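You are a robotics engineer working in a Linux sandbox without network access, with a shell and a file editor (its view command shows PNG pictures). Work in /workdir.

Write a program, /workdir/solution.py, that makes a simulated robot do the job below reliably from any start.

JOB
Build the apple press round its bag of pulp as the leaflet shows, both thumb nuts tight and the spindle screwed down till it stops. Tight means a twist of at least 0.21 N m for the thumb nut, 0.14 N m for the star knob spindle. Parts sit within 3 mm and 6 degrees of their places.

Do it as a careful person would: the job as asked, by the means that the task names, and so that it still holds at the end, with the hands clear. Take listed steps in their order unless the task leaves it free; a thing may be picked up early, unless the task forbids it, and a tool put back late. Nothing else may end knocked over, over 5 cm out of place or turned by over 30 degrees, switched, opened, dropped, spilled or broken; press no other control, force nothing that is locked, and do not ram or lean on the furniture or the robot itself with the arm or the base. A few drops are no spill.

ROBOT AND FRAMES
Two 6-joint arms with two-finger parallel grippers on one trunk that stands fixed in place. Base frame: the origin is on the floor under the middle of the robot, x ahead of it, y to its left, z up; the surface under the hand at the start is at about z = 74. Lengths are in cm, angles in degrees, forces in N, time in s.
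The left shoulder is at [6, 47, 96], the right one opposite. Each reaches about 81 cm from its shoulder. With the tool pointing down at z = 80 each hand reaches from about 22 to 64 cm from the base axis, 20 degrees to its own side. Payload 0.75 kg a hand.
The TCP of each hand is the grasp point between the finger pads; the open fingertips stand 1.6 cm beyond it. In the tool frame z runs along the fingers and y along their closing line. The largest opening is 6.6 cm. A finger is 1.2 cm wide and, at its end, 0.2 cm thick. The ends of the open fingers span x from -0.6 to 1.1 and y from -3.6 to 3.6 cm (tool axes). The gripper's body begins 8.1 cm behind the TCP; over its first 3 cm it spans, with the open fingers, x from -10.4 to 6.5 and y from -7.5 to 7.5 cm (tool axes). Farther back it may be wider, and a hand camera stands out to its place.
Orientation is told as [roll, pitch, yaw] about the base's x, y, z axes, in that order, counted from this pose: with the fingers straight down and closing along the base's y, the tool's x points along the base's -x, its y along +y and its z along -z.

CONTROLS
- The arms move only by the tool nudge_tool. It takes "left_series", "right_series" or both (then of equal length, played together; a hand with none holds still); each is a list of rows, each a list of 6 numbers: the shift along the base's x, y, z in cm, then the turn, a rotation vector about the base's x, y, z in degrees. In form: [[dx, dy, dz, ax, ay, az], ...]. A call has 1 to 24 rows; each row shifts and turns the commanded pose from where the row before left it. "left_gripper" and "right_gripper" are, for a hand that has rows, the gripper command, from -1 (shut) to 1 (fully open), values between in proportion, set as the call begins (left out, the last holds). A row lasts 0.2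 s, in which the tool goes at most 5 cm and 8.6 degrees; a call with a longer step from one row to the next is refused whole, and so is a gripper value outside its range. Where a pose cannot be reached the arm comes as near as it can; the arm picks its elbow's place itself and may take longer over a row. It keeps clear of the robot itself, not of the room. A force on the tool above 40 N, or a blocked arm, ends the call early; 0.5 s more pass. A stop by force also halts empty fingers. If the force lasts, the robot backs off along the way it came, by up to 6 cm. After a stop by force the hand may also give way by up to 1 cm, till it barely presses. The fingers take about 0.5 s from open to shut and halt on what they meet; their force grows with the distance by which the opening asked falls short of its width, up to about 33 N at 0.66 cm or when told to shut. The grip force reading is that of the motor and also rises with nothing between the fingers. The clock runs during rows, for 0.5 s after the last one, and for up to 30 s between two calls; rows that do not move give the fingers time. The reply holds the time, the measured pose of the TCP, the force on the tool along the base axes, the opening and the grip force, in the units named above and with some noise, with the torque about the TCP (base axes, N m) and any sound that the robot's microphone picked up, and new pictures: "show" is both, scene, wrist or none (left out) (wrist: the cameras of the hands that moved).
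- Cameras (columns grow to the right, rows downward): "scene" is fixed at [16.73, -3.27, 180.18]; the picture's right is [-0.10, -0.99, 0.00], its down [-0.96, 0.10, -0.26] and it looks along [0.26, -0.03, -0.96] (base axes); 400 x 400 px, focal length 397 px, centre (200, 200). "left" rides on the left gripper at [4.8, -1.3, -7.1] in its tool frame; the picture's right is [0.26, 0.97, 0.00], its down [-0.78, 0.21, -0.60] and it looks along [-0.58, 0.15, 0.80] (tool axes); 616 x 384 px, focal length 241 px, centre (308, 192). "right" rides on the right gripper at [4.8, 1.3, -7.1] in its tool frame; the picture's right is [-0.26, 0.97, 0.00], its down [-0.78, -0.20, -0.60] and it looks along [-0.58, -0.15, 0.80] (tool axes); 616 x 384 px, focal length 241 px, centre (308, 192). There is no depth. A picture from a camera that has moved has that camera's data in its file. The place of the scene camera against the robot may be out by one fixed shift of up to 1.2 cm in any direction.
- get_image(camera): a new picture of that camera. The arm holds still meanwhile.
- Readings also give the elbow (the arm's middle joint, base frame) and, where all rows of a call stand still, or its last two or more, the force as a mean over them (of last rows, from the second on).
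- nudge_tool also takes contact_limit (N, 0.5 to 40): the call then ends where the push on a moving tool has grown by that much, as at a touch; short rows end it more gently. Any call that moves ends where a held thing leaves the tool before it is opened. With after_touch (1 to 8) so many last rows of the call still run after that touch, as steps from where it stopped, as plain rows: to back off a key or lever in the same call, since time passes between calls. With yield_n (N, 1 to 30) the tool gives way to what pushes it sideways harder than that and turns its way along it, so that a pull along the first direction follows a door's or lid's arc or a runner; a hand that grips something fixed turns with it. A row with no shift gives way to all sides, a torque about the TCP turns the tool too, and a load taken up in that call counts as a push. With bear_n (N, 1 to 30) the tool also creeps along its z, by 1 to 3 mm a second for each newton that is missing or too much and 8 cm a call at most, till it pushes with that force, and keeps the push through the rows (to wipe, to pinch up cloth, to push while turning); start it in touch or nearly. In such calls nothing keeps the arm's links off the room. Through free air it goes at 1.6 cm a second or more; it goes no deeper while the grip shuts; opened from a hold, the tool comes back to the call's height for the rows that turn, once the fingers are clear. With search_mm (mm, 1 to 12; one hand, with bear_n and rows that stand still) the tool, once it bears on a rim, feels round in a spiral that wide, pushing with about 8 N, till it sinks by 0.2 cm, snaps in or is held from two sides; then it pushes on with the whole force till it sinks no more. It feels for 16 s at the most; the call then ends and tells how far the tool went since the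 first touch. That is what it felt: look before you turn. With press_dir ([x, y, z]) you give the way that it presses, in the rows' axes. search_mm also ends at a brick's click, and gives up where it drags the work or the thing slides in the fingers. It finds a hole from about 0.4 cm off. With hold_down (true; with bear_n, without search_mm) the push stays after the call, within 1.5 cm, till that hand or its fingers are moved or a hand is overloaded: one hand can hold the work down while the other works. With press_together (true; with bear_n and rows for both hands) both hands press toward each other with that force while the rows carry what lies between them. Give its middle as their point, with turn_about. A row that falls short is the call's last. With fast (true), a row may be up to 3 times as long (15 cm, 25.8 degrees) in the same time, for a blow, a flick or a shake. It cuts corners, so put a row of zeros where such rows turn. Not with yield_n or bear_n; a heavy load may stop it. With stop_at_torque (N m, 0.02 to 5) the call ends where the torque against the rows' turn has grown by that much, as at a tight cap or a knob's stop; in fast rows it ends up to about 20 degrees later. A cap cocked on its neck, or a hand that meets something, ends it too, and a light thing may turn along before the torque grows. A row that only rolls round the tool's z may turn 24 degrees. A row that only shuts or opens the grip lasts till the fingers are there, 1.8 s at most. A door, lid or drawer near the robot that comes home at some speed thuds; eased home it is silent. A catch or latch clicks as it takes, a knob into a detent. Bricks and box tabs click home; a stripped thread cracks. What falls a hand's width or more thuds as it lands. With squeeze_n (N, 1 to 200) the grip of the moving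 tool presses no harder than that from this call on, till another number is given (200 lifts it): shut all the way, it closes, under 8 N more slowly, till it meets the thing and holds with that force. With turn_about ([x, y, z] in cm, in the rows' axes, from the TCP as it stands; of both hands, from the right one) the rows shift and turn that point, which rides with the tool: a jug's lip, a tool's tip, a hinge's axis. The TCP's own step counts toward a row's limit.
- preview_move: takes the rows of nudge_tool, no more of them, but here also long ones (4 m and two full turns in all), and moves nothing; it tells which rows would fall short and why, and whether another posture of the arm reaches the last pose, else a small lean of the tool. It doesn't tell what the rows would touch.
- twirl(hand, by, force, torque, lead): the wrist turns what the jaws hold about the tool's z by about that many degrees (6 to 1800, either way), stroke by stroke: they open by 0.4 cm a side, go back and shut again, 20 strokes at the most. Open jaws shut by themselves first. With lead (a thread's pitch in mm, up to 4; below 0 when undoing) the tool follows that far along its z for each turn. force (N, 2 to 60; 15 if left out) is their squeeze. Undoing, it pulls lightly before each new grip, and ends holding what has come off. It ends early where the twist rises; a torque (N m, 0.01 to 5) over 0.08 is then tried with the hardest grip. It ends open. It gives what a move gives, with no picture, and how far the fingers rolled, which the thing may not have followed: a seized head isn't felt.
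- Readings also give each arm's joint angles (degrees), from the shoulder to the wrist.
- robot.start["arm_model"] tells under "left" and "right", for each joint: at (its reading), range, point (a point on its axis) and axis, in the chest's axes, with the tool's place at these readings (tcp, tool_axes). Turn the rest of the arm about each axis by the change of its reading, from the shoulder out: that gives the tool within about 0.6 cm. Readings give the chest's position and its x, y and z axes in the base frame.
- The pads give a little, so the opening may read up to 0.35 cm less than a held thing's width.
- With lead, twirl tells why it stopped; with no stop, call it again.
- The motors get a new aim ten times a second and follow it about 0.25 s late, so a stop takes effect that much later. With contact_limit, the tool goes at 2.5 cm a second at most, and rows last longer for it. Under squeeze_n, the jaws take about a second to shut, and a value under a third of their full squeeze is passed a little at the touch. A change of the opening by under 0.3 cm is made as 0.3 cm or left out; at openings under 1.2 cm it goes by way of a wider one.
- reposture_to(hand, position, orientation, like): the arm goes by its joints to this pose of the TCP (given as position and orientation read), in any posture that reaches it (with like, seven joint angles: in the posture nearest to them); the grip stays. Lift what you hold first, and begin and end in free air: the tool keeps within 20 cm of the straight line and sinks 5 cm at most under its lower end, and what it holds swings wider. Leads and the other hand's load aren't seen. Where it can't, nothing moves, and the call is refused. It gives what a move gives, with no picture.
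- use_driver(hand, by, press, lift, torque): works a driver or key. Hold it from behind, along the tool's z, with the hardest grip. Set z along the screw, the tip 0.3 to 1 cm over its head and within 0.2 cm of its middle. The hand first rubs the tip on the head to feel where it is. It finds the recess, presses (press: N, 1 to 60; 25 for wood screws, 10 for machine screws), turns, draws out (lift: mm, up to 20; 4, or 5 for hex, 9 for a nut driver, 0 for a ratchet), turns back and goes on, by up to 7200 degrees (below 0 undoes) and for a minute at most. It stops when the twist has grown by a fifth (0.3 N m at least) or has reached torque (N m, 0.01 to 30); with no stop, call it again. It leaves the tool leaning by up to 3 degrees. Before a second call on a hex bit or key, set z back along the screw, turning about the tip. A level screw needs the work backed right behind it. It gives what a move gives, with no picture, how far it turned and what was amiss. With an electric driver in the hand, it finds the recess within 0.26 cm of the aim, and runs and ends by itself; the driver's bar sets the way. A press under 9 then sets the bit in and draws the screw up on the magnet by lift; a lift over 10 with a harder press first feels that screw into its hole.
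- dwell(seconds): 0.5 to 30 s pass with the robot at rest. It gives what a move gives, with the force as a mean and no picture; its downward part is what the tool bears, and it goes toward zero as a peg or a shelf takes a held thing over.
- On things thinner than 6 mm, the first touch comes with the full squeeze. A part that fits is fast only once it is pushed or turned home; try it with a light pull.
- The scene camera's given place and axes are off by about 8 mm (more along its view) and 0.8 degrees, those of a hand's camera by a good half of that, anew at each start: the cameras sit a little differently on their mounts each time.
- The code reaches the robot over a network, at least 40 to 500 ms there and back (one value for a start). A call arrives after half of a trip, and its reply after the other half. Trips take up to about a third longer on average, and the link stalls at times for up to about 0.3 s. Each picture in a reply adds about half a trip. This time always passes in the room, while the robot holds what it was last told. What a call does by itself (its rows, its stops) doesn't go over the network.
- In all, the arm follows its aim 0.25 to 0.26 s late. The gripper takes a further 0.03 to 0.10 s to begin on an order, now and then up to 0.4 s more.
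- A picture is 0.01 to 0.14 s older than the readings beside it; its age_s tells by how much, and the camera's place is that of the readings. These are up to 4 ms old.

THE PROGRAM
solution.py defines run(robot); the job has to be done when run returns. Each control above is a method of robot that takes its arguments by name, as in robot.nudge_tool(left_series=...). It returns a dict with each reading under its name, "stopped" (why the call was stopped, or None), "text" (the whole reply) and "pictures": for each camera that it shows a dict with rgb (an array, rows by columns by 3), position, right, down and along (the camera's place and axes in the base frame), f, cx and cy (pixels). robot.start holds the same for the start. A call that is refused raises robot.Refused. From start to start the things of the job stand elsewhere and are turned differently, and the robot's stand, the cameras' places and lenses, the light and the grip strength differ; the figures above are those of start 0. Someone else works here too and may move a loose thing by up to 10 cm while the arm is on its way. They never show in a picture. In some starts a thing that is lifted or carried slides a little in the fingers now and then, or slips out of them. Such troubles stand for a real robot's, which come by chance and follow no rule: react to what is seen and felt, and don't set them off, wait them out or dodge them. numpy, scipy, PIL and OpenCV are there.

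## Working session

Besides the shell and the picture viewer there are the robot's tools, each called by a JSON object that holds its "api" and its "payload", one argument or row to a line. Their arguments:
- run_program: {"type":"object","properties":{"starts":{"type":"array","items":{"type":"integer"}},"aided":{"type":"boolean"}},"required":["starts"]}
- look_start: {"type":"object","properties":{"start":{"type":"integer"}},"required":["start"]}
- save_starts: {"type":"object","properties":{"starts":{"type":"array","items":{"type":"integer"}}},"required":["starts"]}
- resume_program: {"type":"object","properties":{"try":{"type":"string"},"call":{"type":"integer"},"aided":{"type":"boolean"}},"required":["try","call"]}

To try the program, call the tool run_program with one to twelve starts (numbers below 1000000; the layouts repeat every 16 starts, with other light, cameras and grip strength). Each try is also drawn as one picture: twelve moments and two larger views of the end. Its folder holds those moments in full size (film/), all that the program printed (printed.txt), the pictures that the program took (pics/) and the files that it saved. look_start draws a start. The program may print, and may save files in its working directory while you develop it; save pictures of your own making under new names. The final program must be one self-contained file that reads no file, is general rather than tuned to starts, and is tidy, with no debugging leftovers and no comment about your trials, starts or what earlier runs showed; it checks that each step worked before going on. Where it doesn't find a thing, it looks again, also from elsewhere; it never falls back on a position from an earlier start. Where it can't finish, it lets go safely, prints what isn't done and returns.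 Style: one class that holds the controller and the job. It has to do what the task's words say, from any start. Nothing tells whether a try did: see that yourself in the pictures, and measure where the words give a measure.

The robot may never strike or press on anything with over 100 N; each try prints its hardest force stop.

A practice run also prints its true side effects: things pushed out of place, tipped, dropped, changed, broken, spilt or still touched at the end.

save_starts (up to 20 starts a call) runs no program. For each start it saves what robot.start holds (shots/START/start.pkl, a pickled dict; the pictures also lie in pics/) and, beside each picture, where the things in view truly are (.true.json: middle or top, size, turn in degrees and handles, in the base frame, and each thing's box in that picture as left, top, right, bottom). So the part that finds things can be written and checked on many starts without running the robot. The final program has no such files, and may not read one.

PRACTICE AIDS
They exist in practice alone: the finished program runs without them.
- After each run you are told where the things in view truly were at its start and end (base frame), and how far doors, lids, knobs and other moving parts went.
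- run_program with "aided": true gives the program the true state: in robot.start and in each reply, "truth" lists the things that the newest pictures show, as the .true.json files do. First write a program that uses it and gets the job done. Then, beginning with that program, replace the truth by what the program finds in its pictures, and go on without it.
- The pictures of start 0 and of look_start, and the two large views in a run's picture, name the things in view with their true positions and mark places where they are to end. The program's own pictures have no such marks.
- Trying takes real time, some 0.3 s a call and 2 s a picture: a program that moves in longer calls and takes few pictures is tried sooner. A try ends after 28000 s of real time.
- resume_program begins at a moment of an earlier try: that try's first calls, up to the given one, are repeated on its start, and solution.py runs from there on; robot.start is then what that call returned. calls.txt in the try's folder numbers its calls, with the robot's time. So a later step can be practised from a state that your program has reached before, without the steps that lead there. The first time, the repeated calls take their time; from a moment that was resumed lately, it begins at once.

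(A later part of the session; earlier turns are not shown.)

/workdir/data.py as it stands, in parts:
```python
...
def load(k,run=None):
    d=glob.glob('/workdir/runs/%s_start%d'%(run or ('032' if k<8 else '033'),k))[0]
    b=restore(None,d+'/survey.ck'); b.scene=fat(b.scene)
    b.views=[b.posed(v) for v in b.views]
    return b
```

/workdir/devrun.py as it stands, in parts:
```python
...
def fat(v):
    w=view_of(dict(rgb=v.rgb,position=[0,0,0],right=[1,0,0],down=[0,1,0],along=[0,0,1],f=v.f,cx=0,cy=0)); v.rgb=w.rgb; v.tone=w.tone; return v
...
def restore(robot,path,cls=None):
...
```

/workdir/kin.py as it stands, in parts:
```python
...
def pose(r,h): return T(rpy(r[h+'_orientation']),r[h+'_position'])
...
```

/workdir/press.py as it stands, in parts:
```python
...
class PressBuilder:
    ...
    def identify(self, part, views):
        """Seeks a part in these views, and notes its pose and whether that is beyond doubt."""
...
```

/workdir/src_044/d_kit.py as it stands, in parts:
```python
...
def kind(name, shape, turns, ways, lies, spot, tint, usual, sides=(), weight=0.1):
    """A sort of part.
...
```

{"api": "resume_program", "payload": {
  "try": "067_start141",
  "call": 106,
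  "aided": true
}}

```text
start 141: the program ran to its end; ended at 355 s after 53 calls; force stops 0; side effects: none; picture: runs/068_start141/film.png
truly, at the start (base frame, cm): stave middle [61.5, 26.0, 79.1], turned -90.0 degrees; stave middle [61.5, 20.2, 79.1], turned -90.0 degrees; stave middle [61.5, 14.4, 79.1], turned -90.0 degrees; stave middle [61.5, 8.6, 79.1], turned -90.0 degrees; stave middle [53.0, 26.0, 79.1], turned -90.0 degrees; stave middle [53.0, 20.2, 79.1], turned -90.0 degrees; stave middle [53.0, 14.4, 79.1], turned -90.0 degrees; stave middle [53.0, 8.6, 79.1], turned -90.0 degrees; stave middle [44.5, 26.0, 79.1], turned -90.0 degrees; stave middle [44.5, 20.2, 79.1], turned -90.0 degrees; steel hoop middle [40.5, -33.1, 75.8], turned 76.0 degrees; apple pulp bag middle [43.1, -51.9, 78.0], turned 13.0 degrees; pressing plate middle [55.5, -27.0, 76.8], turned -90.0 degrees; cross beam middle [63.5, -34.0, 76.9], turned -90.0 degrees; black sleeve middle [35.9, -9.3, 76.7], turned 12.0 degrees; black sleeve middle [36.2, -3.1, 76.7], turned -68.0 degrees
truly, at the end (base frame, cm): stave middle [40.2, -10.0, 76.1], turned -141.0 degrees; stave middle [61.5, 20.2, 79.1], turned -90.0 degrees; stave middle [61.5, 14.4, 79.1], turned -90.0 degrees; stave middle [61.5, 8.6, 79.1], turned -90.0 degrees; stave middle [53.0, 26.0, 79.1], turned -90.0 degrees; stave middle [53.0, 20.2, 79.1], turned -90.0 degrees; stave middle [53.0, 14.4, 79.1], turned -90.0 degrees; stave middle [53.0, 8.6, 79.1], turned -90.0 degrees; stave middle [44.5, 26.0, 79.1], turned -90.0 degrees; stave middle [44.5, 20.2, 79.1], turned -90.0 degrees; steel hoop middle [40.5, -33.1, 75.8], turned 76.0 degrees; apple pulp bag middle [43.1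, -51.9, 78.0], turned 13.0 degrees; pressing plate middle [55.5, -27.0, 76.8], turned -90.0 degrees; cross beam middle [63.5, -34.0, 76.9], turned -90.0 degrees; black sleeve middle [35.9, -9.3, 76.7], turned 12.0 degrees; black sleeve middle [36.2, -3.1, 76.7], turned -68.0 degrees
Trouble: drop.
```

```bash
cd /workdir; cat src/b_vision.py; cat src/d_kit.py
```

```text
# ---------------------------------------------------------------- pictures

def view_of(picture):
    """A picture with its camera's pose (as read, in the base frame). A soft one is sharpened."""
    pose = shift(*picture["position"])
    u, _, v = np.linalg.svd(np.c_[picture["right"], picture["down"], picture["along"]])
    pose[:3, :3] = u @ v
    rgb = np.array(picture["rgb"], np.uint8)
    tone = 16 * np.sqrt(cv2.GaussianBlur(rgb.astype(np.float32), (0, 0), 0.6) + 4)
    detail = tone - cv2.GaussianBlur(tone, (0, 0), 1.5)
    tone += detail * np.clip(1.5 / (np.median(abs(detail)) + 1e-3) - 2, 0, 2)
    return Rec(rgb=rgb, tone=tone, pose=pose, f=picture["f"], robot=[], maps={},
               centre=np.array([picture["cx"], picture["cy"]]) - 0.5)


def project(view, points):
    local = (points - view.pose[:3, 3]) @ view.pose[:3, :3]
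    return local[..., :2] / local[..., 2:].clip(1e-3, None) * view.f + view.centre


def in_frame(view, pixels, margin=3):
    size = np.array(view.rgb.shape[1::-1])
    return ((pixels > margin) & (pixels < size - 1 - margin)).all(-1)


def sample(image, pixels):
    """The image's values at a 2-D array of pixel places."""
    return cv2.remap(image, pixels.astype(np.float32), None, cv2.INTER_LINEAR,
                     borderMode=cv2.BORDER_REPLICATE)


def tint_at(view, points):
    """Brightness, red over green and green over blue, as logarithms, at a 2-D array of points."""
    logs = np.log(sample(view.rgb, project(view, points)) + 8.0)
    return logs @ [[1 / 3, 1, 0], [1 / 3, -1, 1], [1 / 3, 0, -1]]


def likeness(kind, tints, ground):
    """How likely these tints show this sort of part and not the ground, in light or in shade."""
    own = np.exp(-0.5 * (((tints - kind.tint[0]) / kind.tint[1]) ** 2).sum(-1))
    bare = np.exp(-0.5 * (((tints - ground + (0.1, 0, 0)) / (0.22, 0.05, 0.06)) ** 2).sum(-1))
    return own / (own + 3 * bare + 0.1)


def in_sight(view, points, others):
    """Which points the view shows, clear of the other things and of the robot."""
    eye = view.pose[:3, 3]
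    seen = in_frame(view, project(view, points))
    seen[seen] = ~hidden(view.robot, eye, points[seen], -0.06)
    seen[seen] = ~hidden(others, eye, points[seen])
    return seen


def seen_edges(view, shape, others):
    """The edges of a shape that the view shows, but for those seen end on."""
    edges = outline(shape, view.pose[:3, 3])
    edges = edges[in_sight(view, edges[:, :3], shape + others)]
    return edges[angle_between(edges[:, 3:], edges[:, :3] - view.pose[:3, 3]) % 172 > 8]


def edge_normals(view, edges):
    """The pixels of these edge points, and the normals of the edges there."""
    pixels = project(view, edges[:, :3])
    tangent = unit(project(view, edges[:, :3] + 0.01 * edges[:, 3:]) - pixels)
    return pixels, tangent[:, ::-1] * (-1, 1)


def nearest_edge(view, pixels, normals, reach):
    """Offset (px) along each normal to the likeliest edge in the picture, and its contrast."""
    offsets = span(2.5 * reach + 1.5, 0.5)
    line = pixels[:, None] + offsets[:, None] * normals[:, None]
    aside = 1.2 * normals[:, None, ::-1] * (1, -1)
    colour = sum(sample(view.tone, line + k * aside) for k in (-1, 0, 1)) / 3
    slope = norm(colour[:, 2:] - colour[:, :-2], axis=2)
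    before, here, after = slope[:, :-2], slope[:, 1:-1], slope[:, 2:]
    offsets = offsets[2:-2] + 0.25 * (before - after) / np.minimum(before - 2 * here + after, -1e-6)
    contrast = np.where((here > before) & (here >= after) & (here > 3), here, 0)
    offsets = np.where(contrast > 0, offsets, 0)
    best = (np.sqrt(contrast) * np.exp(-0.35 * (offsets / reach) ** 2)).argmax(1)
    return offsets[np.arange(len(best)), best], contrast[np.arange(len(best)), best]


def align(shape, frame, views, others, doubt, reaches=(3, 2, 1.5, 1, 1)):
    """The small motion that lays the shape's edges on those in the views.

    `doubt` is how far the shape may be off, along and about the axes of `frame`. The result
    also tells the share of edges that were met and how firmly the pictures fix the motion.
    """
    prior = np.diag(1.0 / np.square(doubt))
    six, start, sets = np.zeros(6), EYE, []
    for k, reach in enumerate([*reaches, reaches[-1]]):
        now = frame @ motion(six)
        if k in (0, len(reaches) - 2):
            start = now
            sets = [seen_edges(v, placed(shape, now @ inv(frame)), others) for v in views]
        carry = now @ inv(start)
        firmness, pull, met = np.zeros((6, 6)), np.zeros(6), [np.zeros(0)]
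        for view, edges in zip(views, sets):
            if not len(edges):
                continue
            edges = moved_edges(carry, edges)
            pixels, normals = edge_normals(view, edges)
            offset, contrast = nearest_edge(view, pixels, normals, reach)
            depth = (edges[:, :3] - view.pose[:3, 3]) @ view.pose[:3, 2]
            inward = -(normals * (pixels - view.centre)).sum(1)
            rate = np.c_[view.f * normals, inward] / depth[:, None] @ view.pose[:3, :3].T
            lever = np.cross(edges[:, :3] - now[:3, 3], rate) * np.pi / 180
            rows = np.hstack([rate @ now[:3, :3], lever @ now[:3, :3]])
            weight = np.clip(contrast / 15, 0, 1) / (1 + (offset / (0.6 * reach)) ** 2) / reach
            firmness += rows.T @ (rows * weight[:, None])
            pull += rows.T @ (weight * offset)
            met.append(np.clip(contrast / 8, 0, 1) * np.exp(-0.5 * (offset / 0.8) ** 2))
        if k < len(reaches):
            six = six_of(motion(six) @ motion(solve(firmness + prior, pull - prior @ six)))
    met = np.concatenate(met)
    return Rec(change=now @ inv(frame), six=six, doubt=doubt, firmness=firmness, count=len(met),
               share=met.sum() / (len(met) + 5))


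def edge_maps(view, blur):
    """How strong an edge runs near each pixel, for eight directions of its normal."""
    if blur not in view.maps:
        smooth = cv2.GaussianBlur(view.tone, (0, 0), 0.7)
        dx, dy = [cv2.Sobel(smooth, -1, *order, scale=1 / 8) for order in ((1, 0), (0, 1))]
        xx, xy, yy = (dx * dx).sum(2), (dx * dy).sum(2), (dy * dy).sum(2)
        lead, strength = np.arctan2(2 * xy, xx - yy), np.sqrt(xx + yy)
        strength = np.clip((strength - 2) / 8, 0, 1)
        maps = []
        for k in range(8):
            one = strength * np.clip(np.cos(lead - k * np.pi / 4), 0, 1) ** 4
            one = cv2.GaussianBlur(one.astype(np.float32), (0, 0), blur)
            maps.append(np.pad(one - cv2.blur(one, (12 * blur + 1,) * 2), 1))
        view.maps = {blur: np.round(127 * np.array(maps)).astype(np.int8)}
    return view.maps[blur]


def edge_votes(view, edges, shifts, blur):
    """How strongly the view shows each of these edge points after each of these shifts."""
    normals = edge_normals(view, edges)[1]
    way = np.round(np.arctan2(normals[:, 1], normals[:, 0]) * 8 / np.pi).astype(int) % 8
    maps = edge_maps(view, blur)
    pixels = project(view, edges[:, :3] + shifts[:, None]) + 1.5
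    column = pixels[..., 0].clip(0, maps.shape[2] - 1).astype(int)
    row = pixels[..., 1].clip(0, maps.shape[1] - 1).astype(int)
    return maps[way, row, column]


def search(shape, poses, shifts, views, others, blur=1, keep=3, most=150):
    """The best few of these poses, each tried with all these shifts, by the edges in the views."""
    found = []
    for pose in poses:
        score, count = np.zeros(len(shifts)), 20
        for view in views:
            edges = seen_edges(view, placed(shape, pose), others)
            edges = edges[::len(edges) // most + 1]
            score += edge_votes(view, edges, shifts, blur).sum(1, dtype=float)
            count += len(edges)
        for _ in range(2):
            best = score.argmax()
            found.append((score[best] / count, shift(*shifts[best]) @ pose))
            score[norm(shifts - shifts[best], axis=1) < 0.6] = -np.inf
    return [pose for _, pose in sorted(found, key=lambda pair: -pair[0])[:keep]]


def search_space(shape, turns, axes, views, others):
    """The best place on a grid, close to the other things, for a shape at each of these turns.

    The views vote for edges of thirteen directions at each point of the grid, and each pose
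    gathers the votes along its own edges. The poses with the most votes come first.
    """
    edges = np.vstack([moved_edges(solid.pose, solid.edges) for solid in shape])
    edges, radius = edges[::len(edges) // 50 + 1], norm(edges[:, :3], axis=1).max()
    points, size, step = grid(*axes), [len(axis) for axis in axes], axes[X][1] - axes[X][0]
    ways, gaps = unit(grid(*[(-1, 0, 1)] * 3)[:13]), distance(others, points, 2 * radius)
    votes, found = np.zeros((len(ways), len(points)), np.float32), []
    for view in views:
        seen = (gaps > 0.1) & (gaps < 2 * radius)
        seen[seen] = in_sight(view, points[seen], others)
        for tally, way in zip(votes, ways):
            dashes = np.hstack(np.broadcast_arrays(points[seen], way))
            tally[seen] += edge_votes(view, dashes, np.zeros((1, 3)), 2)[0]
    border = int(radius / step) + 1
    votes = np.pad(votes.reshape(-1, *size), [(0, 0)] + [(border, border)] * 3)
    for turn in turns:
        turned = moved_edges(turn, edges)
        nearest = abs(turned[:, 3:] @ ways.T).argmax(1)
        corners = np.round(turned[:, :3] / step).astype(int) + border
        score = (gaps < radius) * sum(votes[way][tuple(map(slice, corner, corner + size))]
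                                      for way, corner in zip(nearest, corners)).ravel()
        found.append((score.max(), shift(*points[score.argmax()]) @ turn))
    return [pose for _, pose in sorted(found, key=lambda pair: -pair[0])]

# ---------------------------------------------------------------- the kit

TABLE_HEIGHT = 74.0
TABLE = (-22.0, 60.0, -80.0, 75.0)
BOARD, BOARD_TOP = (-18.0, 14.0, -39.0, 39.0), 0.85
WOOD = np.array([0.09, 0.32, 0.31])  # the table's tint against the board's
POST_Y, POST_SHOULDER, ROD_TOP = 9.8, 11.68, 18.5
SOCKETS = [spin(Z, 90 + 36 * k) @ shift(5.3) for k in range(10)]
SOCKET_RIM, SOCKET_FLOOR = 4.7, 3.5
SOCKET_ORDER = (7, 8, 6, 9, 5, 0, 4, 1, 3, 2)  # from the far side to the near one
TRAY_SPOTS = grid((0, -3, 3), (0, -3, 3), [SOCKET_FLOOR])
HOLDERS = [shift(x, y) for x in (8.5, 0, -8.5) for y in (34, 28.2, 22.4, 16.6) if x >= 0 or y > 25]
HOLDER_RIM = 2.27
CUP = shift(1.52, -34.55)  # the spindle's holder on the board
CLEARINGS = [(-14, 5), (-14, -5), (-13, 14), (-11, -15), (-4, 19), (-10, -23), (2, -19),
             (-13.5, 26), (-10, -32), (-14, -20), (-14, -27)]  # where a part may be set down
LEAFLET = [(0, -21, 0.3), (0, 21, 0.3), (14.2, 21, 26.4), (14.2, -21, 26.4)]
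ANY_TURN = spin(Z, np.arange(0, 360, 10.0))
HALF_TURNS = ANY_TURN[::18]
STANDING, UPSIDE_DOWN = (0, [0], 0), (180, [0], 0)


def holds(width, yaws, tilts, heights, depth, price=0.0, frame=EYE):
    """Ways to hold a part: the fingertips reach `depth` beyond a point this high in `frame`."""
    yaw, tilt, height = grid(yaws, tilts, heights).T
    poses = frame @ shift(z=height) @ pointing(yaw, tilt) @ shift(-TIP[X], 0, depth - TIP[Z])
    return [Rec(pose=pose, width=width, price=price + min(abs(lean) / 45, 2) ** 2)
            for pose, lean in zip(poses, tilt)]


def new_kind(name, shape, turns, ways, lies, spot, tint, usual, sides=(), weight=0.1):
    """A sort of part.

    `turns` leave it looking the same. `lies` are the tilts, headings, heights and rolls that it
    may rest at. `spot` is the height and the radii of the patch that shows its `tint`: its colour
    against the board's, and the spread of that. `usual` is the share of its edges that pictures
    show. `sides` are the headings at which it may be laid on its side. `weight` is about how far
    it pulls the hand down.
    """
    points, (level, inner, outer) = skin(shape, 0.45), spot

    def resting(tilt, headings, height, roll=0):
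        pose = spin(Y, tilt) @ spin(Z, roll) @ shift(z=-level)
        return spin(Z, list(headings)) @ shift(z=height - moved(pose, points)[:, Z].min()) @ pose

    body = points[abs(points[:, Z] - level) < outer + 0.6]
    body = body[norm(body[:, :2], axis=1) >= inner]
    return Rec(name=name, shape=shape, skin=points, turns=turns, holds=ways, weight=weight,
               rests=np.vstack([resting(*lie) for lie in lies]), sides=resting(90, sides, 0),
               middle=shift(z=points[:, Z].max() / 2), core=shift(z=level), radii=(inner, outer),
               body=body[::len(body) // 200 + 1] * (0.9, 0.9, 1), tint=np.array(tint), usual=usual)


def either_way_up(turns, length):
    return np.vstack([turns, shift(z=length) @ spin(X, 180) @ turns])


STAVE = new_kind(
    "stave", [box(0.98, 2.37, 0, 8.5, step=0.3)], either_way_up(HALF_TURNS, 8.5),
    ways=holds(0.98, [90], span(60, 6), [7.5], 0.7)
    + holds(2.37, [0], span(78, 6), [7.5], 0.6, 0.3)
    + holds(2.37, [0], span(60, 6), [7.95], 0.4, 0.8)
    + holds(2.56, [-22.5, 22.5], span(54, 6), [7.5], 0.5, 1.5)
    + holds(2.56, [-22.5, 22.5], span(54, 6), [7.95], 0.4, 2.0)
    + holds(2.37, [0], (-110, -90, -70, -50, 50, 70, 90, 110), [4.25, 6.0], 0.3, 2.0)
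    + holds(0.98, [90], (-110, -90, -75, 75, 90, 110), [6.5], 0.6, 2.0),
    lies=[(0, range(0, 180, 15), 0), (90, range(0, 180, 6), 0), (90, range(0, 180, 6), 0, 90),
          (81, range(0, 360, 6), 0)],
    sides=(0, 90),
    spot=(4.25, 0, 2.5), tint=[(0.4, 0.3, 0.28), (0.35, 0.06, 0.08)], usual=0.8)
HOOP = new_kind(
    "hoop", [drum(6.43, 1.4, 1.8, bore=4.66, ends=[1]), rim(6.48, 0),
             drum(6.48, 0, 1.7, bore=6.1, step=0)], ANY_TURN,
    ways=holds(1.82, [0], span(36, 6), [1.2], 0.6, frame=shift(y=5.57))
    + holds(1.82, [0], span(36, 6), [1.2], 0.6, frame=shift(y=-5.57)),
    lies=[STANDING], weight=0.4,
    spot=(0.9, 4.8, 6.4), tint=[(0.3, 0.03, 0.0), (0.6, 0.05, 0.05)], usual=0.7)
BAG = new_kind(
    "bag", lathe([(3.7, 0), (4.2, 0.7), (4.2, 4.9), (3.3, 5.6), (1.0, 6.0)])
    + [drum(0.95, 6.0, 8.05, top=1.285, ends=[1])], ANY_TURN,
    ways=holds(2.35, [0], span(96, 6), [7.2], 0.6),
    lies=[STANDING, (11, range(0, 360, 90), 0), (90, range(0, 360, 20), 0)],
    sides=(0, 90, 180, 270), weight=0.8,
    spot=(3.0, 0, 3.8), tint=[(0.25, 0.15, 0.3), (0.35, 0.05, 0.08)], usual=0.63)
PLATE = new_kind(
    "plate", [drum(4.28, 0, 1.48), drum(1.99, 1.48, 3.87, ends=[1])], ANY_TURN,
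    ways=holds(4.0, [0], span(42, 6), [3.1], 0.7),
    lies=[STANDING], weight=0.35,
    spot=(1.0, 2.5, 4.0), tint=[(0.4, 0.26, 0.28), (0.3, 0.05, 0.07)], usual=0.73)
SLEEVE = new_kind(
    "sleeve", [drum(0.87, 0, 3.59, bore=0.42, step=0.25)], either_way_up(ANY_TURN, 3.59),
    ways=holds(1.76, [0], span(108, 6), [2.3], 0.45)
    + holds(3.59, [0], span(24, 12), [0], 0.45, 2.0, frame=shift(z=1.8) @ spin(X, 90)),
    lies=[STANDING, (90, range(0, 180, 12), 0)], sides=(0, 90),
    spot=(1.8, 0, 0.7), tint=[(-0.85, 0.05, 0.0), (0.35, 0.08, 0.08)], usual=0.8)
BEAM = new_kind(
    "beam", [box(3.18, 22.58, 0, 1.58), rim(0.43, 1.58, -POST_Y, 0.25), rim(0.62, 1.58, 0, 0.25),
             rim(0.43, 1.58, POST_Y, 0.25)], HALF_TURNS,
    ways=holds(3.2, [90], span(42, 6), [0.9], 0.55),
    lies=[(0, range(0, 180, 3), 0), (0, span(30, 3), 1.25)], weight=1.5,
    spot=(0.8, 0, 11), tint=[(-0.05, 0.76, 0.05), (0.4, 0.2, 0.1)], usual=0.82)
NUT = new_kind(
    "nut", [drum(1.455, 0.62, 1.7, bore=0.37, step=0.25),
            drum(0.79, 0, 0.62, ends=[0], step=0.25)], ANY_TURN,
    ways=holds(2.9, [0], span(180, 6), [1.15], 0.5),
    lies=[STANDING, UPSIDE_DOWN] + [(tilt, range(0, 360, 20), 0) for tilt in (25, 50, 70, 90)],
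    sides=(0, 90, 180, 270),
    spot=(1.1, 0, 1.1), tint=[(-0.25, 0.27, 0.9), (0.6, 0.15, 0.3)], usual=0.78)
SPINDLE = new_kind(
    "spindle", [drum(0.45, 0, 5.02, ends=[0], step=0.25), drum(1.06, 5.02, 5.92, ends=[0]),
                drum(2.2, 5.92, 7.38)], ANY_TURN,
    ways=holds(4.9, [0], span(108, 6), [6.65], 0.6)
    + holds(0.9, [0], (-150, -135, -120, -105, -90, 90, 105, 120, 135, 150), [3.6], 0.5),
    lies=[STANDING, UPSIDE_DOWN] + [(tilt, range(0, 360, 8), 0) for tilt in (90, 75)],
    sides=(0, 90, 180, 270), weight=0.3,
    spot=(6.5, 0, 1.4), tint=[(-0.55, 0.05, 0.0), (0.4, 0.09, 0.09)], usual=0.62)
ORDER = [STAVE] * 10 + [HOOP, BAG, PLATE, SLEEVE, SLEEVE, BEAM, NUT, NUT, SPINDLE]
STAVE_TOP = shift(z=8.5)

# The height of the part's foot when it is down, the angle between its flats, and the squeeze (N)
# and the twist (N m) that it is tightened with.
NUT_THREAD = Rec(seat=16.87, pitch=0.125, flats=45, squeeze=200, twist=0.3)
SPINDLE_THREAD = Rec(seat=13.2, pitch=0.4, flats=60, squeeze=15, twist=0.22)


def on_board(points):
    return ((points[..., :2] > BOARD[::2]) & (points[..., :2] < BOARD[1::2])).all(-1)


def new_part(kind, pose=None):
    """A part. `sure`: its pose is beyond doubt. `haunts`: where else to seek it first."""
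    return Rec(kind=kind, pose=pose, sure=False, haunts=[], looks=0)


def place(pose, entry=0.0, drops=(0.0,), within=0.45, loose=False, thread=None):
    """Where a part rests, how high above that it meets its seat, and from where it may be let go.

    A `loose` seat doesn't centre the part.
    """
    return Rec(pose=pose, entry=entry, rise=entry + 1.0, drops=np.array(drops), within=within,
               loose=loose, thread=thread)


def socket_place(k):
    return place(SOCKETS[k] @ shift(z=SOCKET_FLOOR), SOCKET_RIM - SOCKET_FLOOR, (0, 0.4, 0.7), 0.22)


def holder_place(holder):
    return place(holder @ shift(z=BOARD_TOP), HOLDER_RIM - BOARD_TOP)


def sits(part, where, picky=False):
    """Whether a part is in this place; if `picky`, also near the middle of a loose seat."""
    turn = six_of(inv(where.pose @ part.kind.turns) @ part.pose)[:, 3:] * (1, 1, 0.4)
    miss = ((part.pose - where.pose) @ part.kind.middle)[:3, 3]
    if where.thread:
        miss[Z] -= np.clip(miss[Z], where.thread.seat - where.pose[Z, 3], 0)
    if picky and where.loose and norm(miss[:2]) > 0.15:
        return False
    return norm(miss) < where.within and norm(turn, axis=1).min() < 5.5


def fixtures():
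    """The table, the parts board with its holders, the base of the press and two zones to shun."""
    x0, x1, y0, y1 = BOARD
    corners = [(x0, y0, BOARD_TOP), (x1, y0, BOARD_TOP), (x1, y1, BOARD_TOP), (x0, y1, BOARD_TOP)]
    shape = [slab(-4, TABLE, 0, step=0), slab(-1, BOARD, BOARD_TOP, step=0),
             wires(zip(corners, corners[1:] + corners[:1]), 1.5),
             box(14.4, 23.5, 0, 2.0, step=0), box(4, 2.2, 3.0, 4.4, x=-8, step=0),
             drum(7.47, 1.5, 3.3, step=0), drum(7.47, 3.3, 4.37, bore=7.15, step=0),
             rim(7.47, 4.37, step=0.7)]
    for side in (-1, 1):
        shape.append(wires([((-5.2, 11.77 * side, 2.0), (5.2, 11.77 * side, 2.0)),
                            ((7.2 * side, -9.7, 2.0), (7.2 * side, 9.7, 2.0))], 0.8))
        post = [drum(1.3, 2.0, 4.0, top=0.9, step=0), drum(0.885, 4.0, POST_SHOULDER, ends=[1]),
                drum(0.378, POST_SHOULDER, ROD_TOP - 0.1, ends=[])]
        shape += placed(post, shift(y=POST_Y * side))
    for socket in SOCKETS:
        shape += placed([box(1.6, 3.0, 3.0, SOCKET_RIM, step=0)], socket)
    for holder in HOLDERS:
        shape += placed([box(1.72, 3.17, BOARD_TOP, HOLDER_RIM, step=0.8)], holder)
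    shape += placed([drum(1.6, BOARD_TOP, 3.85, bore=0.7, ends=[1])], CUP)
    shape += [box(0.56, 0.56, BOARD_TOP, 2.1, -8.8, y, step=0) for y in (16.7, 22.5)]
    shape += [box(5.6, 1.4, BOARD_TOP, 2.1, 10.5, y, step=0) for y in (-19.5, -32.5)]
    far_corners = [box(26, 28, 0, 10, 32, 57, step=0), box(24, 28, 0, 7, 34, -59, step=0)]
    return shape + far_corners
```

{"api": "resume_program", "payload": {
  "try": "067_start144",
  "call": 102,
  "aided": true
}}

```text
start 144: the program ran to its end; ended at 362 s after 53 calls; force stops 0; side effects: none; picture: runs/069_start144/film.png
truly, at the start (base frame, cm): stave middle [56.5, 26.0, 79.1], turned -90.0 degrees; stave middle [56.5, 20.2, 79.1], turned -90.0 degrees; stave middle [56.5, 14.4, 79.1], turned -90.0 degrees; stave middle [56.5, 8.6, 79.1], turned -90.0 degrees; stave middle [48.0, 26.0, 79.1], turned -90.0 degrees; stave middle [48.0, 20.2, 79.1], turned -90.0 degrees; stave middle [48.0, 14.4, 79.1], turned -90.0 degrees; stave middle [48.0, 8.6, 79.1], turned -90.0 degrees; stave middle [39.5, 26.0, 79.1], turned -90.0 degrees; stave middle [39.5, 20.2, 79.1], turned -90.0 degrees; steel hoop middle [32.5, -29.8, 75.8], turned 12.0 degrees; apple pulp bag middle [41.0, -44.1, 78.9], turned -95.0 degrees; pressing plate middle [50.5, -27.0, 76.8], turned -90.0 degrees; cross beam middle [58.5, -34.0, 76.9], turned -90.0 degrees; black sleeve middle [31.5, 12.4, 76.7], turned 36.0 degrees; black sleeve middle [27.7, -2.3, 74.8], turned -91.0 degrees
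truly, at the end (base frame, cm): stave middle [55.2, 16.8, 78.2], turned -32.0 degrees; stave middle [57.0, 20.8, 79.3], turned -89.0 degrees; stave middle [56.8, 14.4, 79.2], turned -90.0 degrees; stave middle [56.5, 8.6, 79.1], turned -90.0 degrees; stave middle [48.0, 26.0, 79.1], turned -90.0 degrees; stave middle [48.0, 20.2, 79.1], turned -90.0 degrees; stave middle [48.0, 14.4, 79.1], turned -90.0 degrees; stave middle [48.1, 8.6, 79.1], turned -90.0 degrees; stave middle [39.5, 26.0, 79.1], turned -90.0 degrees; stave middle [39.5, 20.2, 79.1], turned -90.0 degrees; steel hoop middle [32.5, -29.8, 75.8], turned 13.0 degrees; apple pulp bag middle [41.0, -44.1, 78.9], turned -95.0 degrees; pressing plate middle [50.5, -27.0, 76.8], turned -90.0 degrees; cross beam middle [58.5, -34.0, 76.9], turned -90.0 degrees; black sleeve middle [31.5, 12.4, 76.7], turned 36.0 degrees; black sleeve middle [27.7, -2.3, 74.8], turned -91.0 degrees
Trouble: drop.
```

{"api": "resume_program", "payload": {
  "try": "067_start145",
  "call": 245,
  "aided": true
}}

```text
start 145: the program ran to its end; ended at 586 s after 52 calls; force stops 0; side effects: none; picture: runs/070_start145/film.png
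truly, at the start (base frame, cm): stave middle [56.5, 36.0, 79.1], turned -90.0 degrees; stave middle [56.5, 30.2, 79.1], turned -90.0 degrees; stave middle [56.5, 24.4, 79.1], turned -90.0 degrees; stave middle [56.5, 18.6, 79.1], turned -90.0 degrees; stave middle [48.0, 36.0, 79.1], turned -90.0 degrees; stave middle [48.0, 30.2, 79.1], turned -90.0 degrees; stave middle [48.0, 24.4, 79.1], turned -90.0 degrees; stave middle [48.0, 18.6, 79.1], turned -90.0 degrees; stave middle [39.5, 36.0, 79.1], turned -90.0 degrees; stave middle [39.5, 30.2, 79.1], turned -90.0 degrees; steel hoop middle [38.5, -19.5, 75.8], turned -90.0 degrees; apple pulp bag middle [36.6, -33.9, 78.9], turned -48.0 degrees; pressing plate middle [50.5, -17.0, 76.8], turned -90.0 degrees; cross beam middle [58.5, -24.0, 76.9], turned -90.0 degrees; black sleeve middle [34.3, 20.4, 76.7], turned -57.0 degrees; black sleeve middle [52.4, 18.6, 76.7], turned 25.0 degrees
truly, at the end (base frame, cm): stave middle [53.4, 0.2, 81.8], turned -108.0 degrees; stave middle [53.0, 3.6, 81.7], turned 108.0 degrees; stave middle [51.1, -2.3, 81.7], turned -145.0 degrees; stave middle [51.1, 6.3, 81.7], turned -36.0 degrees; stave middle [44.5, 26.1, 76.1], turned 146.0 degrees; stave middle [48.0, 30.2, 79.1], turned -90.0 degrees; stave middle [48.0, 24.4, 79.1], turned -90.0 degrees; stave middle [48.0, 18.6, 79.1], turned -90.0 degrees; stave middle [39.5, 36.0, 79.1], turned -90.0 degrees; stave middle [39.5, 30.2, 79.1], turned -90.0 degrees; steel hoop middle [38.5, -19.5, 75.8], turned -90.0 degrees; apple pulp bag middle [36.6, -33.9, 78.9], turned -49.0 degrees; pressing plate middle [50.5, -17.0, 76.8], turned -90.0 degrees; cross beam middle [58.5, -24.0, 76.9], turned -90.0 degrees; black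 sleeve middle [34.3, 20.4, 76.7], turned -57.0 degrees; black sleeve middle [52.4, 18.6, 76.7], turned 25.0 degrees
Trouble: drop.
```

{"api": "resume_program", "payload": {
  "try": "067_start149",
  "call": 375,
  "aided": true
}}

```text
start 149: the program ran to its end; ended at 758 s after 52 calls; force stops 0; side effects: none; picture: runs/071_start149/film.png
truly, at the start (base frame, cm): stave middle [61.5, 26.0, 79.1], turned -90.0 degrees; stave middle [61.5, 20.2, 79.1], turned -90.0 degrees; stave middle [61.5, 14.4, 79.1], turned -90.0 degrees; stave middle [61.5, 8.6, 79.1], turned -90.0 degrees; stave middle [53.0, 26.0, 79.1], turned -90.0 degrees; stave middle [53.0, 20.2, 79.1], turned -90.0 degrees; stave middle [53.0, 14.4, 79.1], turned -90.0 degrees; stave middle [53.0, 8.6, 79.1], turned -90.0 degrees; stave middle [44.5, 26.0, 79.1], turned -90.0 degrees; stave middle [44.5, 20.2, 79.1], turned -90.0 degrees; steel hoop middle [41.9, -34.0, 75.8], turned -177.0 degrees; apple pulp bag middle [42.7, -52.1, 78.0], turned -40.0 degrees; pressing plate middle [55.5, -27.0, 76.8], turned -90.0 degrees; cross beam middle [63.5, -34.0, 76.9], turned -90.0 degrees; black sleeve middle [39.9, 5.1, 76.7], turned 156.0 degrees; black sleeve middle [69.8, 20.5, 74.8], turned 91.0 degrees
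truly, at the end (base frame, cm): stave middle [58.0, -9.6, 81.7], turned -108.0 degrees; stave middle [58.0, -6.3, 81.7], turned -72.0 degrees; stave middle [56.1, -12.3, 81.7], turned -144.0 degrees; stave middle [56.1, -3.7, 81.7], turned -35.0 degrees; stave middle [44.6, 13.0, 76.0], turned 123.0 degrees; stave middle [53.0, 20.2, 79.1], turned -90.0 degrees; stave middle [53.1, 14.4, 79.2], turned -90.0 degrees; stave middle [53.0, 8.6, 79.1], turned -90.0 degrees; stave middle [44.5, 26.0, 79.1], turned -90.0 degrees; stave middle [44.5, 20.2, 79.1], turned -90.0 degrees; steel hoop middle [41.9, -34.0, 75.8], turned -177.0 degrees; apple pulp bag middle [42.7, -52.1, 78.0], turned -40.0 degrees; pressing plate middle [55.5, -27.0, 76.8], turned -90.0 degrees; cross beam middle [63.5, -34.0, 76.9], turned -90.0 degrees; black sleeve middle [39.9, 5.1, 76.7], turned 156.0 degrees; black sleeve middle [69.8, 20.5, 74.8], turned 91.0 degrees
Trouble: drop.
```

```bash
cd /workdir; ls runs | tail -8; ls runs/068* runs/069* runs/07*; cat t68.py t69.py; cat devrun.py
```

```text
067_start146
067_start147
067_start148
067_start149
068_start141
069_start144
070_start145
071_start149
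runs/068_start141:
calls.txt
film
film.png
log.txt
lost.ck
pics
printed.txt
rec.pkl
solution.py
views.pkl

runs/069_start144:
calls.txt
film
film.png
log.txt
lost.ck
pics
printed.txt
rec.pkl
solution.py
views.pkl

runs/070_start145:
calls.txt
film
film.png
log.txt
lost.ck
pics
printed.txt
rec.pkl
solution.py
views.pkl

runs/071_start149:
calls.txt
film
film.png
log.txt
lost.ck
pics
printed.txt
rec.pkl
solution.py
views.pkl
from devrun import *
import glob
press.log=lambda *a:None; press.show=lambda *a:None
d=sys.argv[1]
if d=='lost':
    b=restore(None,'runs/064_start127/lost.ck')
    vs=[fat(v) for v in pickle.load(open('runs/064_start127/views.pkl','rb'))][:8]
    hoop=[p for p in b.parts if p.kind is HOOP][0]; hoop.looks=2; b.identify(hoop,vs[:4])
else:
    b=restore(None,d+'/step18.ck'); vs=[]
    for f in sorted(glob.glob(d+'/s/*.pkl'))[::-1]:
        s=pickle.load(open(f,'rb'))
        if s['kind']!='spindle': break
        for v in s['views']:
            if v.pose[2,3]>15 and norm(v.pose[:2,3])<40 and all(norm(v.pose[:3,3]-w.pose[:3,3])>4 for w in vs): vs.append(fat(v))
others=b.things()
for v in vs: b.lay_out(v,others[2:])
tilts=grid(span(24,6),span(24,6))
for kind in SLEEVE,NUT,SPINDLE,STAVE,PLATE,BAG,HOOP,BEAM:
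    t=time.time(); out=[]
    for pose in islice(b.lodgings(kind,vs,others),12):
        core = shift(*(pose @ kind.core)[:3, 3])
        f=b.best_fit(kind,core @ spin(X, tilts[:, 0]) @ spin(Y, tilts[:, 1]) @ inv(core) @ pose,grid(span(1.2, 0.2), span(1.2, 0.2), np.arange(-0.4, 2, 0.2)),vs,others)
        if f.count>35: out.append((round(float(f.worth),2),f.count,len(f.views),round(float(f.colour),2),(f.pose@kind.middle)[:3,3].round(0).tolist()))
    print(d[-4:],kind.name,sorted(out)[::-1][:2],round(time.time()-t),flush=True)
from devrun import *
import glob
press.log=lambda *a:print('   ',*a) if a[0]=='identify' else None; press.show=lambda *a:None
d=sys.argv[1]
L=open(d+'/log.txt').read().split('\n')
for step in range(10,19):
    b=restore(None,d+'/step%d.ck'%step)
    i=[k for k,l in enumerate(L) if l.startswith('CHECKPOINT step%d '%step)][0]
    n=int([l for l in L[:i] if l.startswith('  [s')][-1].split()[0][2:])
    s=pickle.load(open(d+'/s/%03d.pkl'%n,'rb')); vs=[fat(v) for v in s['views']]
    part=min((p for p in b.parts if p.kind.name==s['kind'] and p.pose is not None),key=lambda p:norm((p.pose-s['pose'])[:3,3]))
    print(step,part.kind.name,(part.pose@part.kind.middle)[:3,3].round(2)); part.looks=1; b.identify(part,vs)
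"""Development harness: logging, picture store, checkpoints."""
import pickle, time, sys, os, traceback
from viz import *
import press
def log(*a):
    with open('log.txt','a') as f: print(*a,file=f)
def slim(v): return Rec(**{**vars(v),'rgb':v.rgb.astype(np.uint8),'tone':None,'maps':{}})
def fat(v):
    w=view_of(dict(rgb=v.rgb,position=[0,0,0],right=[1,0,0],down=[0,1,0],along=[0,0,1],f=v.f,cx=0,cy=0)); v.rgb=w.rgb; v.tone=w.tone; return v
COUNT=[0,0]
def show(b,views,part,pose=None):
    pose=b.pose_of(part) if pose is None else pose; COUNT[1]+=1
    os.makedirs('s',exist_ok=True)
    pickle.dump(dict(views=[slim(v) for v in views],kind=part.kind.name,pose=pose,others=b.things(part)[len(b.fixed):],tools={h:b.tool(h) for h in b.arms}),open('s/%03d.pkl'%COUNT[1],'wb'))
    log('  [s%d call %d]'%(COUNT[1],COUNT[0]))
    if TRUE and CENTRE:
        est=(pose@part.kind.middle)[:3,3]; c=[(np.array(t['centre'])-CENTRE[0],t) for T in TRUE[-len(views):] for t in T if part.kind.name in t['name']]
        if c:
            p,t=min(c,key=lambda c:norm(c[0]-est)); log('   TRUE',part.kind.name,'held' if b.hand_with(part) else 'free',len(views),p.round(2),'minus est',(p-est).round(2),t.get('tilt'),'yaw',t.get('yaw'),round(float(np.degrees(np.arctan2(pose[1,0],pose[0,0])))%180,1))
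TRUE=[]; CENTRE=[]; LAST={}
def things_in(r):
    T=r.get('truth',[]); return T['things'] if isinstance(T,dict) else T
press.log=log; press.show=show
class Proxy:
    def __init__(s,robot,base=0): s.r=robot; s.start=robot.start; s.Refused=robot.Refused; COUNT[0]=base; s.last=None; CENTRE.extend([np.array([*t['centre'][:2],74])-(2.5,-19,0) for t in things_in(robot.start) if 'plate' in t['name']][:1])
    def __getattr__(s,name):
        f=getattr(s.r,name)
        def g(**k):
            COUNT[0]+=1; r=f(**k); s.last=r if 'clock' in r else s.last
            if r.get('pictures') and 'truth' in r: TRUE.append(things_in(r)); del TRUE[:-3]; CENTRE or CENTRE.extend([np.array([*t['centre'][:2],74])-(2.5,-19,0) for t in TRUE[-1] if 'plate' in t['name']][:1])
            if r.get('pictures') and 'truth' in r and CENTRE:
                for t in TRUE[-1]:
                    p=(np.array(t['centre'])-CENTRE[0]).round(1)
                    if t['name'].split()[-1] in('hoop','bag','plate') and norm(p[:2])<1 and not np.array_equal(LAST.get(t['name']),p): LAST[t['name']]=p; log('   NOW',t['name'].split()[-1],p,t.get('tilt'),t.get('yaw'),'call',COUNT[0])
            odd={k2:v for k2,v in r.items() if k2 not in KNOWN and not k2.startswith(('stopped in','left_','right_','left joints allow','right joints allow'))}
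            if r.get('stopped') or odd: log('  !',COUNT[0],name,str(r.get('stopped'))[:75],odd)
            return r
        return g
KNOWN={'stopped','text','clock','chest position','chest axes','pictures','arm_model','truth','taken'}
def checkpoint(b,name):
    st={k:v for k,v in vars(b).items() if k not in('robot','troubles','had')}
    st['parts']=[Rec(**{**vars(p),'kind':p.kind.name}) for p in b.parts]
    st['arms']={h:Rec(**{**vars(a),'held':None if a.held is None else [p is a.held for p in b.parts].index(True)}) for h,a in b.arms.items()}
    if 'views' in st: st['views']=[slim(v) for v in st['views']]
    pickle.dump((COUNT[0],st),open(name+'.ck','wb')); log('CHECKPOINT',name,COUNT[0],'cpu',round(time.process_time()),'clock',b.robot.last['clock'])
def restore(robot,path,cls=None):
    n,st=pickle.load(open(path,'rb')); b=(cls or PressBuilder).__new__(cls or PressBuilder); vars(b).update(st); b.fixed=fixtures()+placed(TRUNK,b.base)+(b.fixed[-1:] if len(b.parts)>15 else [])
    for p in b.parts: p.kind=getattr(press,p.kind.upper()); p.haunts=getattr(p,'haunts',[])
    for a in b.arms.values(): a.held=None if a.held is None else b.parts[a.held]
    if 'views' in st: b.views=[fat(v) for v in b.views]
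    if 'chance' not in st: b.chance=np.random.default_rng(0)
    b.troubles=(RuntimeError,robot.Refused) if robot else (RuntimeError,)
    if robot: b.robot=Proxy(robot,n); b.note_reply(robot.start)
    return b
def guard(f):
    def run(robot):
        t=time.time()
        try: f(robot)
        except Exception: log(traceback.format_exc()[-1500:])
        log('END calls',COUNT[0],'wall',round(time.time()-t),'cpu',round(time.process_time()))
    return run
def ps(p):
    if p is None: return 'none'
    z=p.hold.pose[:3,2]
    return '%s w%.2f h%.2f t%d cost %.1f drop %.2f %s->%s'%(p.hand,p.hold.width,p.hold.pose[2,3],angle_between(z,np.array([0,0,-1.])),p.cost,p.drop,p.start[:3,3].round(1),p.goal[:3,3].round(1))
press.ps=ps
def rec(*a):
    with open('rec.pkl','ab') as f: pickle.dump(a,f)
def recs(d):
    out=[]
    with open(d+'/rec.pkl','rb') as f:
        while True:
            try: out.append(pickle.load(f))
            except EOFError: return out
press.rec=rec

press.checkpoint=checkpoint
def twist(b,hand,part):
    arm=b.arms[hand]; return (arm.torque+np.cross((b.tool(hand)-part.pose)[:3,3],arm.force)/100)[2]
def truth(b,hand,part):
    if 'truth' not in b.robot.start: return
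    if part.kind.name=='nut' and part.pose[2,3]>17.05: return
    r=b.robot.get_image(camera=hand); T=r.get('truth',[]); T=T['things'] if isinstance(T,dict) else T
    for t in T:
        if part.kind.name in t['name'] and abs((b.base@np.append(t['centre'],1))[1]-part.pose[1,3])<3: log('   TRUE',t['centre'],t.get('yaw'),t.get('tilt'),{k:v for k,v in t.items() if k not in ('name','centre','size','yaw','tilt','box','foot_top_z')})
press.twist=twist; press.truth=truth
```

```bash
cd /workdir; ./build.sh; export OMP_NUM_THREADS=1 OPENBLAS_NUM_THREADS=1; nproc; free -g | head -2
cat > t70.py <<'E'
from devrun import *
press.log=lambda *a:print('   ',*a) if a[0]=='identify' else None; press.show=lambda *a:None
d=sys.argv[1]
b=restore(None,d+'/lost.ck'); vs,k=pickle.load(open(d+'/views.pkl','rb')); vs=[fat(v) for v in vs]
part=b.parts[k]; print(d,part.kind.name,None if part.pose is None else (part.pose@part.kind.middle)[:3,3].round(1),[(h@part.kind.middle)[:3,3].round(1) for h in part.haunts])
for n in range(1,6):
    part.looks=n; t=time.time(); b.identify(part,vs[:2*n]); print('   t',round(time.time()-t))
E
for d in runs/068_start141 runs/069_start144 runs/070_start145 runs/071_start149; do python t70.py $d > o_$(basename $d).txt 2>&1 & done; wait; cat o_0*_start14*.txt
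```

```text
undefined set() unused set()
unknown attrs set() 2099 lines
1
               total        used        free      shared  buff/cache   available
Mem:               3           0           3           0           0           3
runs/068_start141 stave [-6.   3.   5.1] [array([-6. ,  3. ,  5.1]), array([ 8.5, 34. ,  5.1]), array([-5. ,  1.6,  7.8])]
    identify stave True True w 1.07 s 0.87 c 0.72 228 2 [-12.75  -2.01   2.11] [-0.35  0.94  0.  ]
   t 13
    identify stave True True w 1.07 s 0.87 c 0.72 406 4 [-12.75  -2.03   2.11] [-0.35  0.94  0.  ]
   t 4
    identify stave True True w 1.05 s 0.86 c 0.69 504 5 [-12.74  -2.03   2.1 ] [-0.35  0.94 -0.  ]
   t 6
    identify stave True True w 1.02 s 0.82 c 0.70 542 5 [-12.75  -2.03   2.09] [-0.35  0.94  0.  ]
   t 6
    identify stave True True w 0.98 s 0.78 c 0.70 513 5 [-12.75  -2.03   2.09] [-0.35  0.94 -0.01]
   t 5
runs/069_start144 stave [ 0.8 16.5  5.1] [array([ 0.8, 16.5,  5.1]), array([ 8.5, 34. ,  5.1]), array([-5. ,  1.6,  7.8])]
    identify stave True False w 0.94 s 0.73 c 0.73 52 1 [10.86 27.81  2.12] [0.86 0.51 0.04]
   t 26
    identify stave True True w 0.96 s 0.74 c 0.78 266 4 [ 7.23 24.93  4.2 ] [-0.37 -0.61 -0.7 ]
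   t 35
    identify stave True True w 1.01 s 0.79 c 0.77 400 5 [ 7.23 24.91  4.19] [-0.37 -0.61 -0.7 ]
   t 2
    identify stave True True w 1.02 s 0.81 c 0.73 417 5 [ 7.22 24.91  4.21] [-0.37 -0.61 -0.7 ]
   t 2
    identify stave True True w 1.00 s 0.81 c 0.66 442 5 [ 7.21 24.87  4.22] [-0.36 -0.6  -0.71]
   t 3
runs/070_start145 stave [-2.5 21.8  4.6] [array([-2.5, 21.8,  4.6]), array([ 0. , 34. ,  5.1]), array([-0. , -5.3,  7.8])]
    identify stave True True w 1.01 s 0.85 c 0.57 220 2 [-3.45 24.11  2.08] [-0.5   0.87  0.  ]
   t 11
    identify stave True True w 0.98 s 0.83 c 0.51 421 4 [-3.44 24.11  2.1 ] [-0.5   0.87  0.  ]
   t 4
    identify stave True True w 0.99 s 0.85 c 0.52 535 5 [-3.44 24.12  2.1 ] [-0.5   0.87  0.  ]
   t 6
    identify stave True True w 1.00 s 0.84 c 0.56 537 5 [-3.44 24.1   2.1 ] [-0.5   0.87 -0.  ]
   t 5
    identify stave True True w 1.00 s 0.84 c 0.56 535 5 [-3.43 24.11  2.11] [-0.5   0.87 -0.  ]
   t 6
runs/071_start149 stave [-0.5 21.3  5.1] [array([-0.5, 21.3,  5.1]), array([ 0. , 34. ,  5.1]), array([-3.1,  4.3,  7.8])]
    identify stave True False w 0.88 s 0.89 c 0.12 55 1 [15.07 32.5   1.22] [0.81 0.59 0.06]
   t 27
    identify stave True True w 1.00 s 0.77 c 0.81 303 4 [-8.38 21.03  2.02] [0.84 0.55 0.  ]
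   t 39
    identify stave True True w 1.02 s 0.79 c 0.81 388 5 [-8.39 21.02  2.03] [ 0.84  0.55 -0.  ]
   t 2
    identify stave True True w 0.99 s 0.76 c 0.80 410 5 [-8.39 21.03  2.02] [0.84 0.55 0.  ]
   t 2
    identify stave True True w 1.02 s 0.78 c 0.80 471 5 [-8.39 21.03  2.01] [0.84 0.54 0.  ]
   t 3
```

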